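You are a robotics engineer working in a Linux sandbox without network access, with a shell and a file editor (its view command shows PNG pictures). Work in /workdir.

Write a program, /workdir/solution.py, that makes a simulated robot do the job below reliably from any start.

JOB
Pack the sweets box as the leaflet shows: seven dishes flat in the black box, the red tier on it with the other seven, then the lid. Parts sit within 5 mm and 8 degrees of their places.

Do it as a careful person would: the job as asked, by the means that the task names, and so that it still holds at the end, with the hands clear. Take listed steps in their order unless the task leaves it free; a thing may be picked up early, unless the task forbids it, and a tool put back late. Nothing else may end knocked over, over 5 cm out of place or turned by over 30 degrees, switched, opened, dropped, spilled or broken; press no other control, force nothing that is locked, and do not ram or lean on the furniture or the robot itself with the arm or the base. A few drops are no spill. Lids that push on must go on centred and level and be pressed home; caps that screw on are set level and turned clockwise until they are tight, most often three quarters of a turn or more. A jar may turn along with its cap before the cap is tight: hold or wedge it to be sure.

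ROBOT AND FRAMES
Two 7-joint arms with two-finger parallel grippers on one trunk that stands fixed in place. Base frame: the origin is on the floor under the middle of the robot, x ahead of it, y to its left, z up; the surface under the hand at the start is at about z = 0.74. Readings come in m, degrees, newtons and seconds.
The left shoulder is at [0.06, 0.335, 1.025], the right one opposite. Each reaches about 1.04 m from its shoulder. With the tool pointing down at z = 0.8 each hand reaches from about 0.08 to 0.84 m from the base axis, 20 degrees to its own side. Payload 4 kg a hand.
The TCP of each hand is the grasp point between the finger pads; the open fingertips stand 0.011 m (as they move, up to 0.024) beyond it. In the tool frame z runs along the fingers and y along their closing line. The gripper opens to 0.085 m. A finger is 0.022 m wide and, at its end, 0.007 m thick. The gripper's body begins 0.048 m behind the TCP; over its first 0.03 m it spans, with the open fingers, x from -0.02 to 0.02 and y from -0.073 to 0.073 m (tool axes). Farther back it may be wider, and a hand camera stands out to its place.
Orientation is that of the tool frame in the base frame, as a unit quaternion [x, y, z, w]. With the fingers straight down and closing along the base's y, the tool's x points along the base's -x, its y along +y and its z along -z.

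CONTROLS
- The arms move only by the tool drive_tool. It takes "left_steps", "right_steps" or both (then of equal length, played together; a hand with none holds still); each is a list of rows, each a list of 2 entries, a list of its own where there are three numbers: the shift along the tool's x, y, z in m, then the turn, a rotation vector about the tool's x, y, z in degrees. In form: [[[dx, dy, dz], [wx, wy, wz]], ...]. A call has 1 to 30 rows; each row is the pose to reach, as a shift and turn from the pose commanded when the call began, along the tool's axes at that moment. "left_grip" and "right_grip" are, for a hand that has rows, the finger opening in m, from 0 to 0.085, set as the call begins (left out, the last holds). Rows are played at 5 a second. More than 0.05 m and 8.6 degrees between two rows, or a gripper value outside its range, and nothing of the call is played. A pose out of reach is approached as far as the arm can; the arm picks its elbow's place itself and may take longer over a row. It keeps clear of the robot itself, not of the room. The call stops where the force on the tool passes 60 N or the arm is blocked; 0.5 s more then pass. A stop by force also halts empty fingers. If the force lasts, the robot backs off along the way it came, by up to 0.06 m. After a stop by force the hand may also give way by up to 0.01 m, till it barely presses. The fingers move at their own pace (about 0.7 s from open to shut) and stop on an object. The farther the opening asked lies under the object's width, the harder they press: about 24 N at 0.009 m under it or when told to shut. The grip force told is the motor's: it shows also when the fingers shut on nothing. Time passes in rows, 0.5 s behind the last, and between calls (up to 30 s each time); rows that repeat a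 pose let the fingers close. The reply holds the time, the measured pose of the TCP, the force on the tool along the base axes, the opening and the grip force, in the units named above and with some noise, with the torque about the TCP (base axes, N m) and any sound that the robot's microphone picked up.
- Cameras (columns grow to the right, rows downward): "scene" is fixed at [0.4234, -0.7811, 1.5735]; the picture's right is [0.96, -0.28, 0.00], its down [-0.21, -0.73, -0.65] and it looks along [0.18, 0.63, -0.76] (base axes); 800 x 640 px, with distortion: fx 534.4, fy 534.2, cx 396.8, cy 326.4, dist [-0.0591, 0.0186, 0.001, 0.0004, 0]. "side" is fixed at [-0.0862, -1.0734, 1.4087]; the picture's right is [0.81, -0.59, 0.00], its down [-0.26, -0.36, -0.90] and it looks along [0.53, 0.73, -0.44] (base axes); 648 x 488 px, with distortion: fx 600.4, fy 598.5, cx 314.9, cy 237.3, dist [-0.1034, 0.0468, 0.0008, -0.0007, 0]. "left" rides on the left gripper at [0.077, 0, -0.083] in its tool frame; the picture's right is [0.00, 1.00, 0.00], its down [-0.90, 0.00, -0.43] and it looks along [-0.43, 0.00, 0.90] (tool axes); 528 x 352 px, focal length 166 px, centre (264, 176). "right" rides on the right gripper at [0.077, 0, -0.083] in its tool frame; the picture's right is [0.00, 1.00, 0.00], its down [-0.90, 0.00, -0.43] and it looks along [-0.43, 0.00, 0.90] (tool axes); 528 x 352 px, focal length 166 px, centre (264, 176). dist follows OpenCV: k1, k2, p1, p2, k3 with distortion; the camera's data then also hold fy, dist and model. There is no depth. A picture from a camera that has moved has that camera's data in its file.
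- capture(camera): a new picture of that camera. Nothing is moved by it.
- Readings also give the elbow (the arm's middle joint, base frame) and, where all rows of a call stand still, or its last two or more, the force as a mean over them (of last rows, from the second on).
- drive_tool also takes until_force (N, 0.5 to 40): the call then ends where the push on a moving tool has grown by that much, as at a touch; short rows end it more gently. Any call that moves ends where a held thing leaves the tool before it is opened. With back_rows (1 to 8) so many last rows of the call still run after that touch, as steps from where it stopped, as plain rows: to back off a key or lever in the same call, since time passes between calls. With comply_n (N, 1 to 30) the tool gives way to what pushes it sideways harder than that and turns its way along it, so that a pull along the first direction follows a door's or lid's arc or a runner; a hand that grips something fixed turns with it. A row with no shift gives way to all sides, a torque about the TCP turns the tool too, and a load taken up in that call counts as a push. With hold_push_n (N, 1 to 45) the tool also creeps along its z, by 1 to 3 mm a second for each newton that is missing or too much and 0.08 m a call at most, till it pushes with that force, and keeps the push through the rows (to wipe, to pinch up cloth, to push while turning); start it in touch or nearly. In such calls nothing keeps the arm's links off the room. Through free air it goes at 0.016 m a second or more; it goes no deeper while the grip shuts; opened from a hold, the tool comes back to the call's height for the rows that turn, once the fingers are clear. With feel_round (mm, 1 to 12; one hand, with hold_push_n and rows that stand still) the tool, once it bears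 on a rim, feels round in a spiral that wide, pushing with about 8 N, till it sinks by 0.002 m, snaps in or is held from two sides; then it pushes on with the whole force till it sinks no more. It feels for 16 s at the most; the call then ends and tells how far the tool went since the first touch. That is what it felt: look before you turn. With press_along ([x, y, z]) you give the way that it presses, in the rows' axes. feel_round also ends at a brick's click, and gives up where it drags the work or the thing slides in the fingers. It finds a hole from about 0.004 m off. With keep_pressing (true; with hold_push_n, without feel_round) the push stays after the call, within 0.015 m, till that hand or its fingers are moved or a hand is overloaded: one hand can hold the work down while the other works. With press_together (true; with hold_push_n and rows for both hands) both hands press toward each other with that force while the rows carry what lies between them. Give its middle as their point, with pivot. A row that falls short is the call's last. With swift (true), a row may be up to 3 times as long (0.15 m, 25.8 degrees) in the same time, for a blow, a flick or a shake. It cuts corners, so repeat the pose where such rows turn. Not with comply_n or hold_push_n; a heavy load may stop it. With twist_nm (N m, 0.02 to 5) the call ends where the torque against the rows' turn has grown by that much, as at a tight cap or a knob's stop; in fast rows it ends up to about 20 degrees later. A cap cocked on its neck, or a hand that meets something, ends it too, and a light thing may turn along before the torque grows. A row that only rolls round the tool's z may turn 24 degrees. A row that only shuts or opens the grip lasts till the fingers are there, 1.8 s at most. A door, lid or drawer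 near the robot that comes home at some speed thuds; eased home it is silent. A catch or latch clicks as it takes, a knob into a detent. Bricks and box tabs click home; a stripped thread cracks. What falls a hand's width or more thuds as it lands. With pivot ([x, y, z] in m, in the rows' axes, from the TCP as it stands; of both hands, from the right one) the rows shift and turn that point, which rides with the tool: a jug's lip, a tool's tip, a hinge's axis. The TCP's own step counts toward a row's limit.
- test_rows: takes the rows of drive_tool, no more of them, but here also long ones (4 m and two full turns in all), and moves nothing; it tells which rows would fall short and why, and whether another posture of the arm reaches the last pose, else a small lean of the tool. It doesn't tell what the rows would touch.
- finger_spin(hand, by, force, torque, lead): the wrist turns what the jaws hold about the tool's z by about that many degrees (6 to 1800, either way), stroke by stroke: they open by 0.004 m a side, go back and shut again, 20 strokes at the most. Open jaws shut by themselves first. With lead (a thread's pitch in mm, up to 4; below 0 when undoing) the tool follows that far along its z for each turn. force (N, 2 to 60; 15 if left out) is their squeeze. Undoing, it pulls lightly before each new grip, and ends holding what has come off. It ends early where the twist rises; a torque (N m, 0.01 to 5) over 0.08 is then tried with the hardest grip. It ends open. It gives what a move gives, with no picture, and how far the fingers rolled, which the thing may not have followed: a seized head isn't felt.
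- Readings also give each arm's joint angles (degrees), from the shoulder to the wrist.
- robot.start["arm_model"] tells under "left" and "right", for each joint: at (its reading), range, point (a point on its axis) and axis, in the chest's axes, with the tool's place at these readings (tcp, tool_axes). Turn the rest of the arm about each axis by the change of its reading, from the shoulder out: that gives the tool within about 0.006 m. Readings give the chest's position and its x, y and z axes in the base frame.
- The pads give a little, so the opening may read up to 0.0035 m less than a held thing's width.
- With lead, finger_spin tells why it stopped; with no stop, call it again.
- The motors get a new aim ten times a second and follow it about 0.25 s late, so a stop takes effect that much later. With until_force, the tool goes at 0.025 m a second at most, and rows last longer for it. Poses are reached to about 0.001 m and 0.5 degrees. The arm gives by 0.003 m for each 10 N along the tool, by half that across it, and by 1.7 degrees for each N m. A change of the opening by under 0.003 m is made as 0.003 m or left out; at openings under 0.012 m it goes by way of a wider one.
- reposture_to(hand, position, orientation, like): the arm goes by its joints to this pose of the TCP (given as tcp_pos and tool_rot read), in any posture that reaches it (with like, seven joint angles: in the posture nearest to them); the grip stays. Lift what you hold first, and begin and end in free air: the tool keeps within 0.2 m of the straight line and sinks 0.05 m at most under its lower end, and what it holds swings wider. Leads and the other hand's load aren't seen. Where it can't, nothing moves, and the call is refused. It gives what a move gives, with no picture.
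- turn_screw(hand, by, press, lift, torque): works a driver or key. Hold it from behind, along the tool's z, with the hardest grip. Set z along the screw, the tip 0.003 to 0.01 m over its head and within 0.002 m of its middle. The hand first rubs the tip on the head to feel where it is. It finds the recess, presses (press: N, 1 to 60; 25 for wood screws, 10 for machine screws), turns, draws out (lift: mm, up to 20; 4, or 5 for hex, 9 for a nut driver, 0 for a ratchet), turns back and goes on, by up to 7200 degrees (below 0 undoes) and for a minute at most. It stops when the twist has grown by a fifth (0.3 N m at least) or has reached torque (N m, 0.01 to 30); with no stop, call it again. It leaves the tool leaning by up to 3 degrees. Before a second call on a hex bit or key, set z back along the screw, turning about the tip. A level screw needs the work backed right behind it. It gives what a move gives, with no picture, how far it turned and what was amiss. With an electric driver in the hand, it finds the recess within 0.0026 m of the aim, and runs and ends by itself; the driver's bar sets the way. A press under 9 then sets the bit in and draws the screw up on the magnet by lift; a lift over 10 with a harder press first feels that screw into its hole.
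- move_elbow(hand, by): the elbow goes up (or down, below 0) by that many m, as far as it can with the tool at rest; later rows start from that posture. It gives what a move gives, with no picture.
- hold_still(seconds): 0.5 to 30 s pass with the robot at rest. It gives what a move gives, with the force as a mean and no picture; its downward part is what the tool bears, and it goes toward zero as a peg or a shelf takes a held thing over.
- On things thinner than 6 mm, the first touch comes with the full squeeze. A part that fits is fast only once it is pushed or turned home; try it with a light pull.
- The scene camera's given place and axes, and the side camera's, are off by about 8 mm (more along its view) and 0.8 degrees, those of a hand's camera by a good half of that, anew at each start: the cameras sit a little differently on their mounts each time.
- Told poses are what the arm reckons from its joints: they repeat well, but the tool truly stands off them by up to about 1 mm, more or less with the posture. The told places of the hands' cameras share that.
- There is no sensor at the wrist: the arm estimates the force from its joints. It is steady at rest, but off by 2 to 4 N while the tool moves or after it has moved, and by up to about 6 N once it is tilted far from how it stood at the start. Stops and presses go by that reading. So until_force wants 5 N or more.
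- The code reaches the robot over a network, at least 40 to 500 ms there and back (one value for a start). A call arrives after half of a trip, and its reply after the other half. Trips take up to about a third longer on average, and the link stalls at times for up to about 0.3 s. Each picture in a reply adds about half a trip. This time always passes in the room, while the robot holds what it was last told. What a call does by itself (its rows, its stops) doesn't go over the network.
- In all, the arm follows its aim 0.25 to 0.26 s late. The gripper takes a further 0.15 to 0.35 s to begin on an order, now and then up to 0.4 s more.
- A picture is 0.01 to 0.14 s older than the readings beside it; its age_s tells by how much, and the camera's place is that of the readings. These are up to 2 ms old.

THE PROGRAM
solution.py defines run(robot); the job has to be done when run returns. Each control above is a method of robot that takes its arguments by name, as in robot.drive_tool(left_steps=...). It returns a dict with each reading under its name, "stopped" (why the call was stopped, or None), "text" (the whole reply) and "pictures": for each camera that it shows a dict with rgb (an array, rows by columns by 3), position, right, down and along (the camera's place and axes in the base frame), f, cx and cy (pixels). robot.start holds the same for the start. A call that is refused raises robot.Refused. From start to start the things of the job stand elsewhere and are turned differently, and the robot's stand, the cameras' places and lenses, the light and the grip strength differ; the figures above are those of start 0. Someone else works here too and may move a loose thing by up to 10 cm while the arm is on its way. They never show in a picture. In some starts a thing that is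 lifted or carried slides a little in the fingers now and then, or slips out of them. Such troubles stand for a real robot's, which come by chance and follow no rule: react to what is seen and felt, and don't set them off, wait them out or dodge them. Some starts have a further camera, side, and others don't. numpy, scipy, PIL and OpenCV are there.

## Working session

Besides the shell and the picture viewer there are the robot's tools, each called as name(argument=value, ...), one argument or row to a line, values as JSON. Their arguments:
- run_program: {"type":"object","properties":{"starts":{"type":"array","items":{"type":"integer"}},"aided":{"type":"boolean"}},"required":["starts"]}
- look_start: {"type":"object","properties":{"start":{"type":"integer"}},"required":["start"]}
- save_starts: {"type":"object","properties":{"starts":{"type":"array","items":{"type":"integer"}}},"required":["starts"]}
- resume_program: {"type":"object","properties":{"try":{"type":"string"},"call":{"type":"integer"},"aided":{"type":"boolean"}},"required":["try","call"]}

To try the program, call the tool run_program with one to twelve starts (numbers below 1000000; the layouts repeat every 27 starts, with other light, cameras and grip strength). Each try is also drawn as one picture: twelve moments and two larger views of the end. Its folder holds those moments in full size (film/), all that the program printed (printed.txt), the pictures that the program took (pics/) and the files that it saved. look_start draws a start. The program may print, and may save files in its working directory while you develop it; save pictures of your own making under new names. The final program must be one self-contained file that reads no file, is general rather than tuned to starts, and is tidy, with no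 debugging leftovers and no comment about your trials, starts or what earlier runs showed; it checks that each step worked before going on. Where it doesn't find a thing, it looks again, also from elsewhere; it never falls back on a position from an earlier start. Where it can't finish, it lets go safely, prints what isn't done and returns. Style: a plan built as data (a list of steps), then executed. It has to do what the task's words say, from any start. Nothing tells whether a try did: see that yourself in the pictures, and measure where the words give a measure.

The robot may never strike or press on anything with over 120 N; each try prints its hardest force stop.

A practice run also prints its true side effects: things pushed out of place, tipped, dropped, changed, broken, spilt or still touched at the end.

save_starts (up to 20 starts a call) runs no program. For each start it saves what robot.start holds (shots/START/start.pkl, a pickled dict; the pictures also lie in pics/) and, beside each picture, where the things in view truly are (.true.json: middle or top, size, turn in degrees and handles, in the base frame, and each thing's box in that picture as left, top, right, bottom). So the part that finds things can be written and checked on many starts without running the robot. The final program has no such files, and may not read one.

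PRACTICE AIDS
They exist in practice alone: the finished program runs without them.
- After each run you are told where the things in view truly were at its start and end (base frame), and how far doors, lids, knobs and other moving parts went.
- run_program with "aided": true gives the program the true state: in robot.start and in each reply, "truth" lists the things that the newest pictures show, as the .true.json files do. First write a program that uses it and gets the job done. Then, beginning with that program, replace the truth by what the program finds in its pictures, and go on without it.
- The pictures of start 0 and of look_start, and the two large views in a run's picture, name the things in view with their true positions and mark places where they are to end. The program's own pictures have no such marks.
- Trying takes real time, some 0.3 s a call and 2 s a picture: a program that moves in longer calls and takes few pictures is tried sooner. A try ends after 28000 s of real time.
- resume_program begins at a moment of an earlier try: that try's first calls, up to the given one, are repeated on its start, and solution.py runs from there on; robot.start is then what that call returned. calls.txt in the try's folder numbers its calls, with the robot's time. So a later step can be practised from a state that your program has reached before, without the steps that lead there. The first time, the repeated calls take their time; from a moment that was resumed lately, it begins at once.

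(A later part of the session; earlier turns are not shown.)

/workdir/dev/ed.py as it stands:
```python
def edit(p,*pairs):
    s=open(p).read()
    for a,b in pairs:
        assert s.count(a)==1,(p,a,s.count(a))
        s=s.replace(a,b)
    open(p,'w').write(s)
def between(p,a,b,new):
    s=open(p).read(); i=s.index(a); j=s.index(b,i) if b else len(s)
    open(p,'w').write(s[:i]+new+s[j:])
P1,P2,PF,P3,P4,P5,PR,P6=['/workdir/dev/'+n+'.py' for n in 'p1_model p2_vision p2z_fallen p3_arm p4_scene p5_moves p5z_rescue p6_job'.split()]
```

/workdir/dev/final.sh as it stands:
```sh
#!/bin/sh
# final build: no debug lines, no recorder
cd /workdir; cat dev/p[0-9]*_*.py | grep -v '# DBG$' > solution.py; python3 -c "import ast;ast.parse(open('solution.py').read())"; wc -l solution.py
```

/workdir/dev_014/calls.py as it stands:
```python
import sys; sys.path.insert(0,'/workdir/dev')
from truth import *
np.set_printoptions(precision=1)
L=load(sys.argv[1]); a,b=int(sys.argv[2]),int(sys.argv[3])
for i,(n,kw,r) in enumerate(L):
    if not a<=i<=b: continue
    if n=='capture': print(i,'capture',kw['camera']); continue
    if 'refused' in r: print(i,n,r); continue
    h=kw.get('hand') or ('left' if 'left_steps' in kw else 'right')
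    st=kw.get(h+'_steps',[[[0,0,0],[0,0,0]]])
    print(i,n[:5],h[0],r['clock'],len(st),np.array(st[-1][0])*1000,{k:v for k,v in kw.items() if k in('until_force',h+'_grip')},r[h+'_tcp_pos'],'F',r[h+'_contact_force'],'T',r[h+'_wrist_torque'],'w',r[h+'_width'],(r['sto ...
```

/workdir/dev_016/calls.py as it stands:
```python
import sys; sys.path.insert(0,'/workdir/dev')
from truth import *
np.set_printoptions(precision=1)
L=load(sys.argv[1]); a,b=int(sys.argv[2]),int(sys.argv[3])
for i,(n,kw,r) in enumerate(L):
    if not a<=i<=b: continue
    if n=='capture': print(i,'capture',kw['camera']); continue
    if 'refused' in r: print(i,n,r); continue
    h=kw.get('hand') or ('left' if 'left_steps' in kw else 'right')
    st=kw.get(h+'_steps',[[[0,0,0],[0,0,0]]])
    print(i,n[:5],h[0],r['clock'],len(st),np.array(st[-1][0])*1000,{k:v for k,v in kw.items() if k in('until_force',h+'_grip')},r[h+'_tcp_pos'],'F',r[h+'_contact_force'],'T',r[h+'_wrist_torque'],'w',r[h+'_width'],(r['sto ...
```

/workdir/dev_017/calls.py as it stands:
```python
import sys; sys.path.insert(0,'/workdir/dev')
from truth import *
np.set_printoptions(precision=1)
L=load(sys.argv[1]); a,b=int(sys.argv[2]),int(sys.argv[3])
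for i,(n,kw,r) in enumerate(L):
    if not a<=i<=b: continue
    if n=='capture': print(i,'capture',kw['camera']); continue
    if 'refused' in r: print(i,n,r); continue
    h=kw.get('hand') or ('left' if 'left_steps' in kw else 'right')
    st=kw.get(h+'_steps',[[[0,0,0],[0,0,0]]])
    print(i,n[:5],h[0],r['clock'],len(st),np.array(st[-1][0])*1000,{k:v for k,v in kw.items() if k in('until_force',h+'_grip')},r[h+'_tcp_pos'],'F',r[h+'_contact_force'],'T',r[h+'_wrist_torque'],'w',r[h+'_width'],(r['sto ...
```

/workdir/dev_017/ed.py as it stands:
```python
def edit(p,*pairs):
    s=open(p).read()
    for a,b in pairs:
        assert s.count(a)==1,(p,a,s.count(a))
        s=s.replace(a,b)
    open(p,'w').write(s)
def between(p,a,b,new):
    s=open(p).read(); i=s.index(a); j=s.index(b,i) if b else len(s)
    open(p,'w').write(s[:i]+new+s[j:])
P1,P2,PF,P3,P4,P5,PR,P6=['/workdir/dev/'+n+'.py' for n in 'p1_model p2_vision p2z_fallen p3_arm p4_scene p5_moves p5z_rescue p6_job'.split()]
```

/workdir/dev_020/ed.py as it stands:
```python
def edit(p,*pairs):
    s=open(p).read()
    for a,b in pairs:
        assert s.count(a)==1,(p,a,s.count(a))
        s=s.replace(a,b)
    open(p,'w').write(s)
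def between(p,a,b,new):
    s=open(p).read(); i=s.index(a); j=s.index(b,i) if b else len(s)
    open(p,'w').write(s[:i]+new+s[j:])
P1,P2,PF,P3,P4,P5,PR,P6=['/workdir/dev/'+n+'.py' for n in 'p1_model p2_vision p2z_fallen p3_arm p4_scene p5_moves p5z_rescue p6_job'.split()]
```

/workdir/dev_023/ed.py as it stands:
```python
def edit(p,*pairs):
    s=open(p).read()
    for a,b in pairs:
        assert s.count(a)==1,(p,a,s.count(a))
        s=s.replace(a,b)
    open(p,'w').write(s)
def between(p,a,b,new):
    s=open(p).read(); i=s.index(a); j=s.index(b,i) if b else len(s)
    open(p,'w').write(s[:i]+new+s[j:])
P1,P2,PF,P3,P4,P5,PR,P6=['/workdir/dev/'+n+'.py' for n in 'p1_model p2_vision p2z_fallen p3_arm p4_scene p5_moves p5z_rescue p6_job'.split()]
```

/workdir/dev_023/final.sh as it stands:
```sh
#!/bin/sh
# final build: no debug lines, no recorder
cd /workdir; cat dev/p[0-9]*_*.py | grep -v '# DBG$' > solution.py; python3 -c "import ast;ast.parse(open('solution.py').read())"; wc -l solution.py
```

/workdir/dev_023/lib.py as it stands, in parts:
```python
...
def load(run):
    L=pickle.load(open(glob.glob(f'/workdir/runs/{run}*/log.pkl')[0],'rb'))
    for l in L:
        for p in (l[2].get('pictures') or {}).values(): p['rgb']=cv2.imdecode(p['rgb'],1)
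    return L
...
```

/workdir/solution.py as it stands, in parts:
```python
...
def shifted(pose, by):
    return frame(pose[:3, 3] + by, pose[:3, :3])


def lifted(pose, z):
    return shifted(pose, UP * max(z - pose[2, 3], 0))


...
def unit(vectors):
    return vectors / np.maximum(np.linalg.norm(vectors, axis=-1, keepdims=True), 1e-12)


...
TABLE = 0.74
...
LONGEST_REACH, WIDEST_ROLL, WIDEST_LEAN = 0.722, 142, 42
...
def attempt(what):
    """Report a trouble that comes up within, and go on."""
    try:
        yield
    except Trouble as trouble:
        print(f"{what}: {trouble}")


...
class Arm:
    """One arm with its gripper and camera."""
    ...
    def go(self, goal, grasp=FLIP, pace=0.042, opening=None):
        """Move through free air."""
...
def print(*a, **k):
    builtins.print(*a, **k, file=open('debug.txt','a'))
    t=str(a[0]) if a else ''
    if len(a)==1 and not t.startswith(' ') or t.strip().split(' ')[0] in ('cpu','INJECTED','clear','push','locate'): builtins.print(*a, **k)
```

```bash
cd /workdir; cat dev/p6_job.py
```

```text
# ---------------------------------------------------------------- the job

SURVEY = [(0.55, 0.36, 0.95, -90, 0), (0.50, 0.05, 0.95, -45, 0), (0.68, 0.02, 0.95, 20, 25), (0.70, 0.38, 0.95, 0, 20),
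          (0.50, 0.30, 0.90, 15, 10), (0.58, 0.47, 0.95, 80, 0), (0.55, 0.10, 0.88, 120, 0)]
LOOKOUTS = [(0.40, 0.58, 0.98, 45, 5), (0.60, 0.60, 0.98, 30, 15), (0.76, 0.40, 0.98, 0, 28), (0.72, 0.08, 0.98, 25, 28),
            (0.56, 0.32, 0.98, 0, 10), (0.56, 0.02, 0.98, 30, 10), (0.42, 0.34, 0.98, -60, 0), (0.42, 0.05, 0.98, -40, 0)]
OVERLOOKS, OVERLOOK_COSTS = map(np.array, zip(*(
    (aimed(rot_z(yaw) @ [-back, aside, 0], yaw, tilt), tilt / 24 + 25 * back + 20 * abs(aside))
    for yaw in range(0, 360, 30) for tilt in (0, 12, 24, 36) for back in (0.045, 0.09, 0.14) for aside in (0, -0.06, 0.06))))
LEAFLET_YAW, NARROW, ATTEMPTS = -90, 0.02, 16


@dataclass(eq=False)
class Step:
    """One step of the plan: the action and, for a part to be put in, its kind, its tray and its place there."""
    action: str
    kind: str = None
    tray: str = None
    place: np.ndarray = None
    part: Part = None

    def __str__(self):
        if self.action == "put":
            return f"put the {self.kind} dish into the {self.tray}" if SHAPES[self.kind].dish else f"put on the {self.kind}"
        return f"{self.action} the {self.tray or 'table'}"


def make_plan():
    def fill(tray):
        return [*(Step("put", kind, tray, place) for kind, place in PLACES[tray]), Step("inspect", tray=tray)]

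    def close(tray, cover):
        return Step("put", cover, tray, flat(0, 0, SHAPES[tray].top - FOOT, 0))

    return [Step("survey"), *fill("box"), close("box", "tier"), *fill("tier"), close("tier", "lid")]


class Packer:
    """Carries out the steps of the plan."""

    def __init__(self, robot, plan):
        self.plan, self.scene = plan, Scene()
        self.arms = [Arm(robot, name) for name in ("right", "left")]
        self.arm, self.spots = None, []

    # ---- getting about

    def fees(self):
        """What it costs to use each arm."""
        return {arm: 0.7 * (arm is not self.arm) for arm in self.arms}

    def above(self, tool):
        """The tool pose raised till the empty hand passes over all parts, also over one that has gone astray."""
        unseen = max(part.astray * (0.05 if part.shape.dish else 0.1) for part in self.scene.parts)
        return lifted(tool, skyline(self.scene.parts) + 0.045 + unseen)

    def withdraw(self):
        self.arm.rise(self.above(self.arm.aim)[2, 3])

    def travel(self, arm, tool, opening=None):
        """Take an empty hand to a pose above the parts; the other arm waits aside."""
        if self.arm is not None and self.arm is not arm:
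            self.arm.park()
        self.arm = arm
        if arm.awry:
            arm.park()
        self.withdraw()
        arm.go(self.above(tool), opening=opening)

    def looks(self, places, opening=None):
        """Pictures from those of the places, each an arm and a tool pose, that can be reached."""
        for arm, tool in places:
            with attempt("look"):
                self.travel(arm, tool, opening)
                yield arm.look()

    def overlooks(self, point, height, count):
        """Places that look down on a point from different sides, the handiest first."""
        tools = frame(self.above(frame(point + height * UP))[:3, 3]) @ OVERLOOKS
        costs = np.array([OVERLOOK_COSTS + arm.strain(tools) + 4 * fee for arm, fee in self.fees().items()])
        chosen = []
        while len(chosen) < count and costs.min() < np.inf:
            arm, best = np.unravel_index(costs.argmin(), costs.shape)
            chosen.append((self.arms[arm], tools[best]))
            across = tools[best, :3, 1]
            costs[:, (tools[:, :3, 1] @ across > 0.3) & (np.abs((tools - tools[best])[:, :3, 3] @ across) < 0.055)] = np.inf
            costs[:, tools[:, :3, 1] @ across > 0.3] += 2
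        return chosen

    def around(self, part, count):
        """Pictures of a part from one side after another."""
        return self.looks(self.overlooks(apply(part.pose, UP * part.shape.top), 0.06, count))

    # ---- finding

    def survey(self, _):
        scene, seen = self.scene, []
        for arm in self.arms[::-1]:
            arm.park()
        for arm in self.arms:
            seen += calibrate(arm.mount, list(self.looks([(arm, arm.station(*station)) for station in SURVEY], NARROW)))
        choose(seen, scene.parts, [])
        for part in scene.parts:
            self.find(part)
        scene.box.pose = nearest(scene.box.turns(scene.box.pose), flat(0, 0, 0, LEAFLET_YAW))
        self.spots = table_spots(scene.parts, scene.box.pose[:2, 3])

    def find(self, part):
        """Look from one place after another, first near where the part was, until its pose is known."""
        if part.astray:
            point = np.r_[part.last[:2, 3], TABLE]
            self.seek(part, self.overlooks(point, 0.15, 3), point)
        for arm, station in itertools.product(sorted(self.arms, key=self.fees().get), LOOKOUTS):
            if part.pose is None:
                self.seek(part, [(arm, arm.station(*station))])
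        if part.pose is None:
            raise Trouble(f"the {part.name} part is nowhere to be seen")

    def seek(self, part, places, point=None):
        """Look for a lost part from these places: standing upright or else lying anyhow."""
        views = []
        for view in self.looks(places, NARROW):
            views.append(view)
            self.scene.recover(view)
            if part.pose is not None:
                print('   found', part.name, 'call', len(self.arm.robot.log), part.last is not None and show(part.pose, part.last))  # DBG
                if part.shape.dish and part.last is not None:
                    self.examine(part, part.middle)
            if part.pose is not None:
                return
        if views and part.last is not None and part is not self.scene.box:
            point = views[0].middle if point is None else point
            pose, share = locate(views, part.shape, obstacles(self.scene.parts), np.r_[point[:2], TABLE + 0.025], 0.26)
            print('   locate', part.name, 'tilt %.0f share %.2f' % (tilt_of(pose), share), np.round(pose[:3, 3], 3), 'call', len(self.arm.robot.log))  # DBG
            if share > 0.36:
                self.examine(part, Part(part.shape, pose).middle)

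    def examine(self, part, point):
        """Measure a part that lies anyhow near a point, from close by; if it is not there, it is lost."""
        views = list(self.looks(self.overlooks(point, 0.08, 3), NARROW))
        if views:
            self.scene.settle(views, part, point)
        for view in views:
            self.scene.observe(view, but=part)

    def review(self, part):
        """Measure a part anew, from other sides if need be."""
        for view in self.around(part, 2 if tilt_of(part.pose) < FALLEN else 0):
            fit = self.scene.observe(view).get(part)
            if fit and fit.sharp and fit.share > 0.55:
                return
        if part.shape.dish:
            self.examine(part, part.middle)
        else:
            part.lose()

    # ---- picking and placing

    def reach(self, tools):
        """Feel the way to one tool pose after another."""
        for tool in tools:
            if self.arm.creep(tool, 7) and np.linalg.norm((self.arm.pose - tool)[:3, 3]) > 0.003:
                raise Trouble("the fingers met something on their way")

    def pick(self, move):
        """Look at the part once more, then take it from above."""
        part, planned = move.part, move.part.pose
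        self.travel(move.arm, part.pose @ move.grasp, part.shape.opening)
        if part not in self.scene.observe(move.arm.look()):
            self.review(part)
            if part.pose is None:
                raise Trouble("it is no longer where it was")
        change = difference(part.pose, planned)
        print('   pick off', show(part.pose, planned))  # DBG
        if np.linalg.norm(change[:3]) > 0.012 or np.linalg.norm(change[3:]) > 0.1:
            raise Trouble("it has been moved")
        self.take(move, [part.pose @ move.grasp])

    def take(self, move, tools):
        """Go through the tool poses with the fingers as wide as there is room for, grip the part and lift it."""
        part = move.part
        spare = room(np.array(tools), part.shape.opening, obstacles(self.scene.parts, part)).min()
        if spare < 0.0015:
            raise Trouble("the fingers have no room")
        self.travel(move.arm, tools[0], part.shape.opening + max(spare - 0.003, 0))
        self.reach(tools)
        move.arm.grip(0)
        self.check_grip(move.arm, part)
        self.scene.held, part.tray = part, None
        self.lift(move)

    def check_grip(self, arm, part):
        if not arm.holds(part):
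            raise Trouble("the fingers do not hold it")

    def carry(self, move, pose, pace=0.028):
        try:
            move.arm.go(pose @ move.grasp, move.grasp, pace)
        finally:
            move.part.pose = move.arm.pose @ inverse(move.grasp)
        self.check_grip(move.arm, move.part)

    def aloft(self, part, pose):
        """The pose raised till the held part passes over all others."""
        return aloft(part.shape, pose, carrying_height(self.scene.parts, part))

    def lift(self, move):
        self.carry(move, self.aloft(move.part, move.part.pose), 0.015)

    def vantage(self, move, tray):
        """A new place to hold the part so that the camera sees past it to far walls of the tray that run both ways."""
        hover = self.aloft(move.part, move.target)
        best = (-np.inf, hover)
        for far, way in [(0, 0), *itertools.product((0.035, 0.06, 0.085, 0.115, 0.15), range(0, 360, 30))]:
            pose = shifted(hover, far * rot_z(way)[0])
            if (move.arm.strain(pose @ move.grasp) < np.inf
                    and all(np.linalg.norm((pose - other)[:3, 3]) > 0.04 for other in move.vantages)):
                screen = Part(move.part.shape, shifted(pose, 0.008 * UP))
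                shown = Evidence(move.arm.view.moved(pose @ move.grasp), tray, screen.solids(), 1)
                ways = tray.shape.tangents[shown.index[shown.facing & (tray.shape.edges[shown.index] == INNER)], :2]
                best = max(best, (min(*np.abs(ways).sum(0), 18) - 60 * far, pose), key=lambda trial: trial[0])
        move.vantages.append(best[1])
        return best[1]

    def line_up(self, move, step):
        """Bring the held part over its target and correct both its grasp and the target from a picture."""
        arm, part, scene = move.arm, move.part, self.scene
        tray = step and getattr(scene, step.tray)
        for _ in range(4):
            self.carry(move, self.vantage(move, tray) if tray else self.aloft(part, move.target))
            view, before = arm.look(), move.target @ move.grasp
            scene.gauge_held(view)
            move.grasp = inverse(part.pose) @ arm.pose
            fits = scene.observe(view)
            if tray and not (tray in fits and fits[tray].sharp):
                print('   tray not seen')  # DBG
                continue
            if tray:
                move.target = nearest(part.turns(scene.rest(tray) @ step.place), move.target)
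            tool = move.target @ move.grasp
            change = difference(tool, before)
            print('   target off', show(tool, before), tray and '%.2f %d %s' % (fits[tray].share, fits[tray].count, np.round(fits[tray].sigmas[[0, 1, 5]] * [1e3, 1e3, 57.3], 2)))  # DBG
            if np.linalg.norm(change[:3]) < 0.006 and np.linalg.norm(change[3:]) < 0.05:
                break
            if arm.strain(tool) == np.inf and np.linalg.norm(change[:3]) > 0.012:
                raise Trouble("its place is now out of reach")
        else:
            raise Trouble("it cannot be lined up with its place")
        if room(tool[None], part.shape.handle + 0.006, obstacles(scene.parts, part))[0] < 0.0003:
            raise Trouble("the hand has no room at its place")
        self.carry(move, self.aloft(part, move.target))

    def lower(self, move):
        """Lower the held part and ease it past light rubbing; returns whether it has come down."""
        arm, goal = move.arm, shifted(move.target, -0.001 * UP) @ move.grasp
        touched = arm.creep(goal, 7)
        short = arm.pose[2, 3] - goal[2, 3]
        print('   down', touched, show(arm.pose, goal), 'call', len(arm.robot.log))  # DBG
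        if touched and short < 0.013 and arm.holds(move.part):
            arm.play(2 * [shifted(goal, UP * max(short - 0.006, 0))])
            print('   pressed', show(arm.pose, goal), arm.robot.log[-1][2][arm.name + '_contact_force'])  # DBG
            arm.play([arm.pose])
        move.part.pose = arm.pose @ inverse(move.grasp)
        self.check_grip(arm, move.part)
        return short < 0.013

    def release(self, move):
        move.arm.grip(move.part.shape.opening)
        move.part.pose, self.scene.held = move.target, None
        self.withdraw()

    def fit_in(self, move, step):
        """Lower the held part into its place, let go and look at it."""
        part, scene = move.part, self.scene
        for _ in range(3):
            self.line_up(move, step)
            if self.lower(move):
                break
            self.lift(move)
        else:
            raise Trouble("it does not go down into its place")
        self.release(move)
        views = [move.arm.look()]
        scene.observe(views[0], but=part)
        views += self.around(part, 0 if part.shape.dish else 2)
        if not scene.gauge(views, part, move.target, spread(2, 0.6, 0.2, 2.5), spread(4, 5, 0.3 / part.shape.radius, 5)):
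            raise Trouble("it cannot be seen where it was set down")
        print('   after', show(part.pose, move.target))  # DBG

    def land(self, move):
        """Stand the held part on its spot of the table and see where it comes to rest."""
        self.line_up(move, None)
        move.arm.creep(shifted(move.target, -0.002 * UP) @ move.grasp, 7)
        self.release(move)
        move.part.pose = self.scene.rest(move.part)
        self.review(move.part)

    def seated(self, step):
        """Whether the step's part lies flat at its place."""
        part, tray = step.part, getattr(self.scene, step.tray)
        if part is None or part.pose is None or tray.pose is None:
            return False
        place = nearest(part.turns(tray.pose @ step.place), part.pose)
        return (self.scene.resting(part) and np.linalg.norm((part.pose - place)[:3, 3]) < 0.0035
                and abs(wrap(yaw_of(part.pose) - yaw_of(place))) < 5)

    def let_go(self, move):
        """Get the hand empty and clear after a move has gone wrong, and see where the part is."""
        arm, part, scene = move.arm, move.part, self.scene
        for _ in range(3):
            aside = scene.held and arm.holds(part) and plan_landing(arm, part, move.grasp, scene.parts, self.spots)
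            if aside:
                with attempt(f"set the {part.name} part aside"):
                    self.lift(aside)
                    self.land(aside)
                    return
        if scene.held:
            if arm.width > 0.002:
                arm.creep(shifted(arm.aim, UP * (TABLE - part.pose[2, 3])), 7)
            part.lose()
            scene.held = None
        if arm is self.arm:
            arm.grip(min(max(part.shape.opening, arm.width + 0.006), 0.085))
            self.withdraw()
        if part.pose is not None and part.shape.dish:
            self.examine(part, part.middle)
        elif part.pose is not None:
            self.review(part)

    @contextlib.contextmanager
    def handling(self, move):
        """Whatever goes wrong within, the hand is empty afterwards."""
        try:
            yield
        except Trouble as trouble:
            print(f"move the {move.part.name} part: {trouble}")
            self.let_go(move)

    def clear(self, part):
        """Stand a part that has fallen or is in the way on a free spot, or roll it toward upright."""
        scene = self.scene
        move = plan_righting(self.fees(), part, scene.parts, self.spots)
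        if move:
            print('clear', part.name, move.arm.name, 'tilt %.0f rel %.0f' % (tilt_of(part.pose), np.degrees(np.arcsin(move.grasp[2, 0]))), 'call', len(move.arm.robot.log))  # DBG
            tool = part.pose @ move.grasp
            with self.handling(move):
                self.take(move, [backed(tool), tool])
                self.land(move)
            return
        push = plan_push(self.fees(), part, scene.parts, self.spots) if part.shape.dish else None
        with attempt(f"stand the {part.name} part up"):
            if not push:
                raise Trouble("the hands cannot get at it")
            print('push', part.name, push.arm.name, 'shove' if push.opening > 0.02 else 'roll', 'tilt %.0f cost %.1f' % (tilt_of(part.pose), push.cost), np.round(1000 * (push.tools[-1] - push.tools[0])[:3, 3]), np.round(push.tools[0][:2, 2], 2), 'call', len(push.arm.robot.log))  # DBG
            self.travel(push.arm, push.tools[0], push.opening)
            self.reach(push.tools[:1])
            push.arm.play(push.tools[1:], until_force=9)
        part.lose()

    def hindrance(self, step, target):
        """A part that lies fallen or in the way of the step's target, if there is one."""
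        placed = [other.part for other in self.plan if other.action == "put" and self.seated(other)]
        ghost = Part(SHAPES[step.kind], target)
        return next((part for part in sorted(self.scene.known(), key=lambda part: -part.middle[2])
                     if tilt_of(part.pose) >= FALLEN
                     or part.shape.dish and part not in (step.part, *placed) and in_the_way(part, ghost)), None)

    def advance(self, step):
        """Do the next thing that brings the step's part nearer to its place."""
        scene, tray = self.scene, getattr(self.scene, step.tray)
        target = scene.rest(tray) @ step.place
        hindrance = self.hindrance(step, target)
        if hindrance:
            self.clear(hindrance)
            return
        taken = [other.part for other in self.plan]
        candidates = [step.part] if step.part else [part for part in scene.parts if part.name == step.kind and part not in taken]
        move = plan_move(self.fees(), candidates, target, scene.parts, self.spots)
        if move.cost == np.inf:
            self.clear(move.part)
            return
        print(step, move.arm.name, move.final, round(move.cost, 1), 'tilt', round(np.degrees(np.arcsin(move.grasp[2, 0]))), 'call', len(move.arm.robot.log))  # DBG
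        with self.handling(move):
            self.pick(move)
            step.part = move.part
            if move.final:
                self.fit_in(move, step)
            else:
                self.land(move)
        self.find(move.part)
        if move.vantages and not in_the_way(move.part, tray):
            self.review(tray)

    def put(self, step):
        """Work at the step till its part is seated; a seated tier counts as turned like the box, as on the leaflet."""
        for _ in range(ATTEMPTS):
            for part in self.scene.parts:
                self.find(part)
            if self.seated(step):
                part, tray = step.part, getattr(self.scene, step.tray)
                part.tray, part.pose = tray, nearest(part.turns(part.pose), tray.pose @ step.place)
                return
            with attempt(step):
                self.advance(step)
        raise Trouble("all attempts failed")

    def inspect(self, step):
        """Look at all the dishes in the tray and put right those that are off their places."""
        scene, tray = self.scene, getattr(self.scene, step.tray)
        steps = [other for other in self.plan if other.action == "put" and other.tray == step.tray and SHAPES[other.kind].dish]
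        for _ in range(3):
            unseen = {other.part for other in steps}
            for view in self.around(tray, 4):
                fits = scene.observe(view)
                unseen -= {part for part, fit in fits.items() if fit.share > 0.55}
                print('   inspect', *['%s %.2f %s' % (o.kind, fits[o.part].share if o.part in fits else 0, show(o.part.pose, nearest(o.part.turns(tray.pose @ o.place), o.part.pose))) for o in steps], sep='\n      ')  # DBG
                if not unseen:
                    break
            for part in unseen:
                part.tray = None
                part.lose()
            if all(self.seated(other) for other in steps):
                return
            for other in steps:
                self.put(other)
        raise Trouble("the dishes do not stay at their places")


def run(robot):
    plan = make_plan()
    packer = Packer(robot, plan)
    for number, step in enumerate(plan):
        try:
            getattr(packer, step.action)(step)
        except Trouble as trouble:
            print(f"{step}: {trouble}\nNot done: {'; '.join(map(str, plan[number:]))}")
            break
    else:
        print("The box is packed.")
    with attempt("take the hand away"):
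        (packer.arm or packer.arms[0]).park()
```

```bash
cd /workdir; sed -n 128,169p dev/p3_arm.py; grep -n "" runs/025_start28/debug.txt | tail -40
```

```text
    def go(self, goal, grasp=FLIP, pace=0.042, opening=None):
        """Move through free air."""
        options = {} if opening is None else {f"{self.name}_grip": opening}
        stopped = self.play([*self.route(goal, grasp, pace), goal], **options)
        if stopped:
            raise Trouble(f"the {self.name} arm was {stopped}")
        short = difference(goal, self.pose)
        if np.linalg.norm(short[:3]) > 0.008 or np.linalg.norm(short[3:]) > 0.08:
            self.missed += [] if self.awry else [goal]
            self.stuck = True
            raise Trouble(f"the {self.name} arm fell short")

    def rise(self, z):
        if self.aim[2, 3] < z - 0.002:
            self.go(lifted(self.aim, z), pace=0.025)

    def creep(self, goal, force):
        """Move slowly in a straight line until the push grows by the force; returns whether it did."""
        way = difference(goal, self.aim)
        shares = np.linspace(0, 1, int(np.linalg.norm(way[:3]) / 0.004) + 2)[1:]
        return bool(self.play([nudged(self.aim, share * way) for share in shares], until_force=force))

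    def grip(self, opening):
        self.play([self.aim], **{f"{self.name}_grip": opening})

    def holds(self, part):
        return abs(self.width - part.shape.handle) < 0.004

    def park(self):
        """Go up, drawing in if the arm is stretched, and then aside, into a posture with the elbow up."""
        high = lifted(self.aim, TABLE + 0.25)
        wrist = self.wrist(high)[0]
        with attempt("raise the hand"):
            self.go(shifted(high, min(0.7 - np.linalg.norm(wrist), 0) * unit(wrist * [1, 1, 0])), pace=0.025)
        goal, self.stuck = self.station(*PARKING), False
        try:
            stopped = self.read(self.call(
                "reposture_to", hand=self.name, position=goal[:3, 3].tolist(),
                orientation=Rotation.from_matrix(goal[:3, :3]).as_quat().tolist(), like=ELBOW_UP))
            self.aim = self.pose if stopped else goal
        except Trouble:
            self.go(goal)
126:   pick off [-1.1 0.6 -0.2 0.0 0.0 -0.4]
127:      gauge 0.91 51 [0.2 0.3 0.2 -0.1 -0.0 -0.4] 0.92 51 [0.1 0.2 1.1 -0.7 -0.1 -0.4]
128:   target off [-0.1 -0.4 -0.3 0.1 0.0 0.4] None
129:put the pink dish into the tier left True 1.1 tilt 0 call 300
130:   pick off [-0.2 -1.0 0.1 -0.0 -0.0 0.3]
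131:      gauge 0.68 88 [0.4 0.3 0.2 -0.0 0.3 0.2] 0.72 102 [-0.4 0.3 1.0 -0.1 2.2 0.1]
132:   target off [-1.1 -1.0 -0.2 0.0 -0.3 -0.3] 0.79 190 [0.19 0.06 0.06]
133:   down False [0.3 0.1 1.4 -0.0 0.1 -0.2] call 312
134:      gauge 0.91 114 [0.4 -0.5 0.2 -0.0 0.1 1.6] 0.91 114 [0.2 -0.5 0.3 -0.1 0.6 1.6]
135:   after [0.4 -0.5 0.2 -0.0 0.1 1.6]
136:put the orange dish into the tier right True 0.8 tilt 0 call 315
137:   pick off [0.2 1.6 0.1 -0.0 -0.1 -0.3]
138:      gauge 0.89 113 [-0.3 0.1 0.8 -0.0 0.3 0.3] 0.89 113 [-0.1 0.1 1.2 0.1 0.2 0.3]
139:   target off [0.6 0.8 -0.8 -0.0 -0.3 -0.3] 0.78 244 [0.13 0.08 0.06]
140:   down False [-0.1 0.4 1.4 -0.0 0.2 0.2] call 327
141:      gauge 0.96 130 [-0.0 1.2 -0.2 0.0 -0.1 -0.2] 0.96 130 [0.2 1.2 -0.1 0.1 -0.4 -0.2]
142:   after [-0.0 1.2 -0.2 0.0 -0.1 -0.2]
143:   inspect
144:      purple 0.72 [0.7 0.2 -0.3 -0.0 -0.1 -0.0]
145:      teal 0.91 [-0.1 0.4 -0.6 -0.1 -0.1 -0.3]
146:      purple 0.64 [-0.4 -0.6 -0.7 -0.1 -0.1 0.4]
147:      teal 0.73 [-0.4 0.4 -0.6 -0.1 -0.0 -0.3]
148:      pink 0.97 [0.5 0.0 -0.2 -0.1 -0.1 0.1]
149:      pink 0.94 [0.1 -0.4 -0.7 -0.1 -0.0 1.8]
150:      orange 0.89 [0.3 1.4 -0.9 -0.1 -0.0 -0.2]
151:put on the lid right True 2.5 tilt 21 call 332
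152:   pick off [0.2 -0.9 -0.1 -0.1 0.1 -0.2]
153:move the lid part: the right arm was stopped in row 8 (right hand): the held thing left the tool; the commanded pose is now the measured one
154:put on the lid: the right arm fell short
155:raise the hand: the right arm fell short
156:   found lid call 345 [0.1 1.9 -80.3 -0.2 -0.2 0.3]
157:put on the lid right True 2.5 tilt 21 call 345
158:   pick off [0.0 -0.5 -0.2 0.1 0.1 0.1]
159:      gauge 0.80 117 [0.1 -0.4 0.6 0.0 -0.3 -0.0] 0.81 117 [0.1 -0.4 0.8 0.1 -0.3 -0.0]
160:   target off [-0.5 0.4 -0.6 -0.0 0.3 0.0] 0.87 180 [0.13 0.21 0.09]
161:   down False [0.4 -0.4 1.6 0.1 0.0 -0.0] call 356
162:      gauge 0.90 441 [-0.0 0.5 0.6 0.1 0.3 0.0] 0.90 441 [-0.0 0.4 0.6 0.2 0.4 0.0]
163:   after [-0.0 0.5 0.6 0.1 0.3 0.0]
164:The box is packed.
165:cpu 75 calls 365 pictures 94
```

```bash
cd /workdir; sed -n 12,125p dev/p2_vision.py; cat dev/calls.py
```

```text
    return np.clip((value - low) / (high - low), 0, 1)


@dataclass(eq=False)
class Mount:
    """How a hand camera truly sits, against where it is told to be."""
    pose: np.ndarray = field(default_factory=lambda: np.eye(4))
    known: bool = False


class View:
    """A hand camera's picture, as brightness (the table has 1) and two colour channels."""

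    def __init__(self, picture, mount, tool, opening):
        rgb = picture["rgb"].astype(np.float32)
        high, low = rgb.max(2), rgb.min(2)
        grey = (high - low < 0.25 * high) & (low > 70)
        white = np.median(rgb[grey], 0) if grey.sum() > 2000 else np.full(3, 160, np.float32)
        self.image = (rgb / white) @ OPPONENT.T
        u, _, vt = np.linalg.svd(np.column_stack([picture["right"], picture["down"], picture["along"]]))
        self.told = frame(picture["position"], u @ vt)
        self.focal, self.centre = picture["f"], np.array([picture["cx"], picture["cy"]]) - 0.5
        self.mount, self.slack = mount, np.zeros(6)
        self.tool, self.fingers = tool, gripper_solids(opening)

    def moved(self, tool):
        """This view as it would be from another tool pose, to tell what could be seen from there."""
        view = copy.copy(self)
        view.tool, view.told = tool, tool @ inverse(self.tool) @ self.told
        return view

    @property
    def pose(self):
        return nudged(self.told @ self.mount.pose, self.slack)

    @property
    def middle(self):
        """The point of the table round which the picture shows most."""
        return (self.hit(self.centre, TABLE) + self.pose[:3, 3]) / 2

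    def project(self, points):
        """Pixels and depths of points."""
        local = apply(inverse(self.pose), points)
        depth = np.maximum(local[..., 2], 1e-3)
        return self.focal * local[..., :2] / depth[..., None] + self.centre, depth

    def hit(self, pixel, z):
        """The point at this height that a pixel shows."""
        pose = self.pose
        ray = pose[:3, :3] @ np.r_[(pixel - self.centre) / self.focal, 1]
        return pose[:3, 3] + ray * (z - pose[2, 3]) / ray[2]

    def shows(self, points, others=(), border=4):
        """Which points lie in the picture, hidden neither by the gripper nor by the other solids."""
        pixels, depth = self.project(points)
        seen = (depth > 0.02) & np.all((pixels > border) & (pixels < np.array(self.image.shape[1::-1]) - 1 - border), 1)
        eye = self.pose[:3, 3]
        gripper = [(self.tool @ pose, solid) for pose, solid in self.fingers]
        for solids, margin in ((gripper, 0.002 if self.mount.known else 0.006), (others, 0.0005)):
            for pose, solid in solids:
                back = inverse(pose)
                seen[seen] = ~solid.blocks(apply(back, eye), apply(back, points[seen]), margin)
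        return seen

    def sample(self, pixels):
        pixels = pixels.astype(np.float32)
        return cv2.remap(self.image, pixels[..., 0], pixels[..., 1], cv2.INTER_CUBIC, borderMode=cv2.BORDER_REPLICATE)


def likeness(colour, pixels, tolerance=26):
    """From 0 to 1, how well the pixels could show a surface of that colour."""
    light, chroma = pixels[..., 0], np.hypot(pixels[..., 1], pixels[..., 2])
    if colour == "box":
        return ramp(light, 0.95, 0.65) * ramp(chroma, 0.16, 0.08)
    if colour == "white":
        return ramp(light, 0.6, 0.9) * ramp(chroma, 0.14, 0.07)
    hue = np.degrees(np.arctan2(pixels[..., 2], pixels[..., 1]))
    return ramp(np.abs(wrap(hue - HUES[colour])), tolerance, 0.46 * tolerance) * ramp(chroma, 0.03, 0.1)


def edge_sense(colour, edge, facing, change):
    """From 0 to 1, whether the picture changes the way it does at this edge of a part.

    change holds the three channels of the unit change toward the part's surface; facing tells where the edge's
    upright face is turned to the camera.
    """
    brighter = change[0]
    if colour == "box":
        sense = -brighter if edge == BOTTOM else np.where(facing, brighter, -brighter if edge == OUTER else 1)
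    else:
        sense = -brighter if edge == BOTTOM else brighter
        if colour != "white":
            hue = np.float32(np.radians(HUES[colour]))
            sense = np.maximum(sense, change[1] * np.cos(hue) + change[2] * np.sin(hue))
    return ramp(sense, -0.05, 0.25)


def strength(size):
    return size ** 2 / (size ** 2 + 0.035 ** 2)


class Evidence:
    """The edges that one picture shows near the visible model points of a part."""

    def __init__(self, view, part, others, reach):
        shape, pose, camera = part.shape, part.pose, view.pose
        points = apply(pose, shape.points)
        rays = unit(camera[:3, 3] - points)
        sides, up = shape.sides @ pose[:3, :3].T, pose[:3, 2]
        slant = np.sum(rays * sides, 1)
        pixels, depth = view.project(points)
        across = unit(np.cross(shape.tangents @ pose[:3, :3].T, rays))
        across *= np.sign(np.sum(across * np.where((shape.edges == BOTTOM)[:, None], up, -sides), 1))[:, None]
        local = across @ camera[:3, :3]
import sys; sys.path.insert(0,'/workdir/dev')
from truth import *
np.set_printoptions(precision=3)
L=load(sys.argv[1]); a,b=int(sys.argv[2]),int(sys.argv[3])
for i,(n,kw,r) in enumerate(L):
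    if not a<=i<=b: continue
    if n=='capture': print(i,'capture',kw['camera']); continue
    if 'refused' in r: print(i,n,r); continue
    h=kw.get('hand') or ('left' if 'left_steps' in kw else 'right')
    st=kw.get(h+'_steps',[[[0,0,0],[0,0,0]]])
    print(i,n[:5],h[0],r['clock'],len(st),np.int32(np.round(np.r_[np.array(st[-1][0])*1000,st[-1][1]])),{k:v for k,v in kw.items() if k in('until_force',h+'_grip')},r[h+'_tcp_pos'],'F',r[h+'_contact_force'],'w',r[h+'_width'],(r['stopped'] or '')[:90], [round(j) for j in r[h+'_joint angles']] if len(sys.argv)>4 else '')
```

```bash
cd /workdir; OMP_NUM_THREADS=1 python3 dev/calls.py 025_start28 330 350 j
```

```text
330 drive r 862.4 8 [-37  25 -15   0   0 -33] {} [0.5377, -0.0432, 0.9159] F [1.5, 0.7, 1.1] w 0.0239  [23, 41, -14, 73, 10, 67, -8]
331 capture right
332 drive r 867.1 12 [215 213  15  -5  20  30] {'right_grip': 0.0374} [0.8302, -0.1202, 0.9022] F [-0.5, -0.6, 1.2] w 0.038  [17, 64, -3, 29, 10, 67, -20]
333 capture right
334 drive r 869.1 3 [0 1 0 0 0 0] {'right_grip': np.float64(0.046400000000000004)} [0.8309, -0.1202, 0.9015] F [-1.4, -0.6, 1.2] w 0.0468  [17, 64, -3, 29, 10, 67, -20]
335 drive r 876.1 30 [-41   0 109   0   0   0] {'until_force': 7} [0.8311, -0.1206, 0.7849] F [-1.5, -2.2, 0.9] w 0.0468  [17, 70, -2, 38, 10, 52, -23]
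336 drive r 877.2 1 [-1  0  4  0  0  0] {'until_force': 7} [0.8311, -0.1206, 0.7806] F [-0.4, 0.1, 1.4] w 0.0468  [17, 70, -2, 38, 10, 52, -23]
337 drive r 879.6 1 [0 0 0 0 0 0] {'right_grip': 0} [0.8312, -0.1206, 0.7814] F [-0.2, 0.4, 1.4] w 0.0296  [17, 70, -2, 38, 10, 52, -23]
338 drive r 882.1 15 [  50    0 -131    0    0    0] {} [0.8312, -0.1202, 0.8617] F [-0.1, 0.8, 1.4] w 0.0 stopped in row 8 (right hand): the held thing left the tool; the commanded pose is now the [17, 66, -2, 33, 9, 62, -21]
339 drive r 883.8 1 [0 0 0 0 0 0] {'right_grip': 0.0374} [0.8313, -0.1203, 0.8619] F [-0.3, 0.8, 1.4] w 0.038  [17, 66, -2, 33, 9, 62, -21]
340 drive r 886.8 10 [  50   -1 -131    0    0    0] {} [0.8292, -0.1211, 0.9903] F [-0.5, 1.0, -0.3] w 0.038  [18, 69, -2, 1, 8, 89, -17]
341 drive r 888.8 5 [-38  14 -15   0   0   0] {} [0.7887, -0.1344, 0.9896] F [-0.2, 0.1, 0.9] w 0.038  [17, 52, -2, 38, 8, 69, -20]
342 repos r 892.7 1 [0 0 0 0 0 0] {} [0.3196, -0.5201, 1.0502] F [0.0, 0.5, -1.5] w 0.038  [-29, 2, 8, 103, 0, 74, 1]
343 drive r 897.8 21 [ 171 -584   48   14   21  -64] {'right_grip': 0.02} [0.7976, -0.1421, 1.0016] F [-0.3, -1.1, 0.8] w 0.02  [6, 52, -17, 40, 8, 66, 14]
344 capture right
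345 drive r 901.4 8 [ -3  -4 108 -12  -3  28] {'right_grip': 0.0374} [0.8304, -0.118, 0.9023] F [1.0, -0.3, 1.0] w 0.038  [17, 64, -4, 29, 10, 67, -21]
346 capture right
347 drive r 903.5 3 [0 1 0 0 0 0] {'right_grip': np.float64(0.046400000000000004)} [0.8312, -0.1187, 0.9015] F [0.6, 0.2, 1.3] w 0.0468  [17, 64, -4, 29, 10, 67, -21]
348 drive r 910.6 30 [-42   0 109   0   0   0] {'until_force': 7} [0.8312, -0.1186, 0.7851] F [0.8, 1.1, 1.3] w 0.0468  [17, 70, -3, 38, 11, 53, -22]
349 drive r 911.7 1 [-1  0  4  0  0  0] {'until_force': 7} [0.8313, -0.1185, 0.7809] F [-0.7, -0.6, 1.0] w 0.0468  [17, 70, -3, 38, 11, 53, -23]
350 drive r 913.8 1 [0 0 0 0 0 0] {'right_grip': 0} [0.8313, -0.1184, 0.7814] F [-0.7, -0.1, 0.9] w 0.0296  [17, 70, -3, 38, 11, 53, -23]
```

```bash
cd /workdir; cp -r dev dev_025; cat > tmp/e.py <<'EOF'
import sys; sys.path.insert(0,'/workdir/dev')
from ed import *
edit(P3,('''    def rise(self, z):
        if self.aim[2, 3] < z - 0.002:
            self.go(lifted(self.aim, z), pace=0.025)
''','''    def raised(self, z, stretch):
        """The commanded pose raised to this height, and drawn in where the arm would stretch farther than this."""
        high = lifted(self.aim, z)
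        wrist = self.wrist(high)[0]
        return shifted(high, min(stretch - np.linalg.norm(wrist), 0) * unit(wrist * [1, 1, 0]))

    def rise(self, z):
        if self.aim[2, 3] < z - 0.002:
            self.go(self.raised(z, LONGEST_REACH + 0.008), pace=0.025)
'''),('''        """Go up, drawing in if the arm is stretched, and then aside, into a posture with the elbow up."""
        high = lifted(self.aim, TABLE + 0.25)
        wrist = self.wrist(high)[0]
        with attempt("raise the hand"):
            self.go(shifted(high, min(0.7 - np.linalg.norm(wrist), 0) * unit(wrist * [1, 1, 0])), pace=0.025)
''','''        """Go up and then aside, into a posture with the elbow up."""
        with attempt("raise the hand"):
            self.go(self.raised(TABLE + 0.25, 0.7), pace=0.025)
'''))
EOF
python3 tmp/e.py; sh dev/final.sh; grep -n "show(\|\.log\|DBG\|open(\|pickle\|print(" solution.py; python3 -m pyflakes solution.py 2>&1 | head; python3 - <<'EOF'
import pickle,sys
sys.path.insert(0,'/workdir')
import solution as S
class R: start=pickle.load(open('/workdir/shots/0/start.pkl','rb'))
a=S.Arm(R,'right'); print(a.upper,a.fore,a.upper+a.fore,a.hand)
EOF
awk '{ if (length($0)>125) print FILENAME": "FNR": "length($0)}' solution.py
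```

```text
2084 solution.py
142:def footprint(points):
919:        print(f"{what}: {trouble}")
1141:    return corners[:, 2].max() > other.pose[2, 3] + 0.002 and gap(footprint(corners), footprint(other.corners())) < -0.002
1470:    taken = [footprint(other.corners()) for other in others if other is not part and other.pose is not None]
1527:    hull = footprint([part.middle for part in parts])
1617:    table, solids, low = footprint(spots), obstacles(others), part.corners()[:, 2].min()
1618:    tall = [(footprint(points), 3 if other.shape.dish else 9) for other in others
1625:        swept, group, best = footprint([part.middle, *after.corners()]), list(group), None
1983:            print(f"move the {move.part.name} part: {trouble}")
2079:            print(f"{step}: {trouble}\nNot done: {'; '.join(map(str, plan[number:]))}")
2082:        print("The box is packed.")
python3.13: No module named pyflakes
0.42080482411683445 0.31434325187603446 0.7351480759928689 0.30950001615508843
solution.py: 581: 127
solution.py: 1374: 126
solution.py: 1401: 127
solution.py: 1418: 127
solution.py: 1472: 126
solution.py: 1488: 126
solution.py: 1489: 126
solution.py: 1520: 126
solution.py: 1610: 129
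solution.py: 2022: 129
solution.py: 2054: 127
```

```bash
cd /workdir; sed -i 's/LONGEST_REACH + 0.008), pace/LONGEST_REACH + 0.005), pace/' dev/p3_arm.py; sh dev/final.sh; cp solution.py tmp/final_026.py
```

```text
2084 solution.py
```

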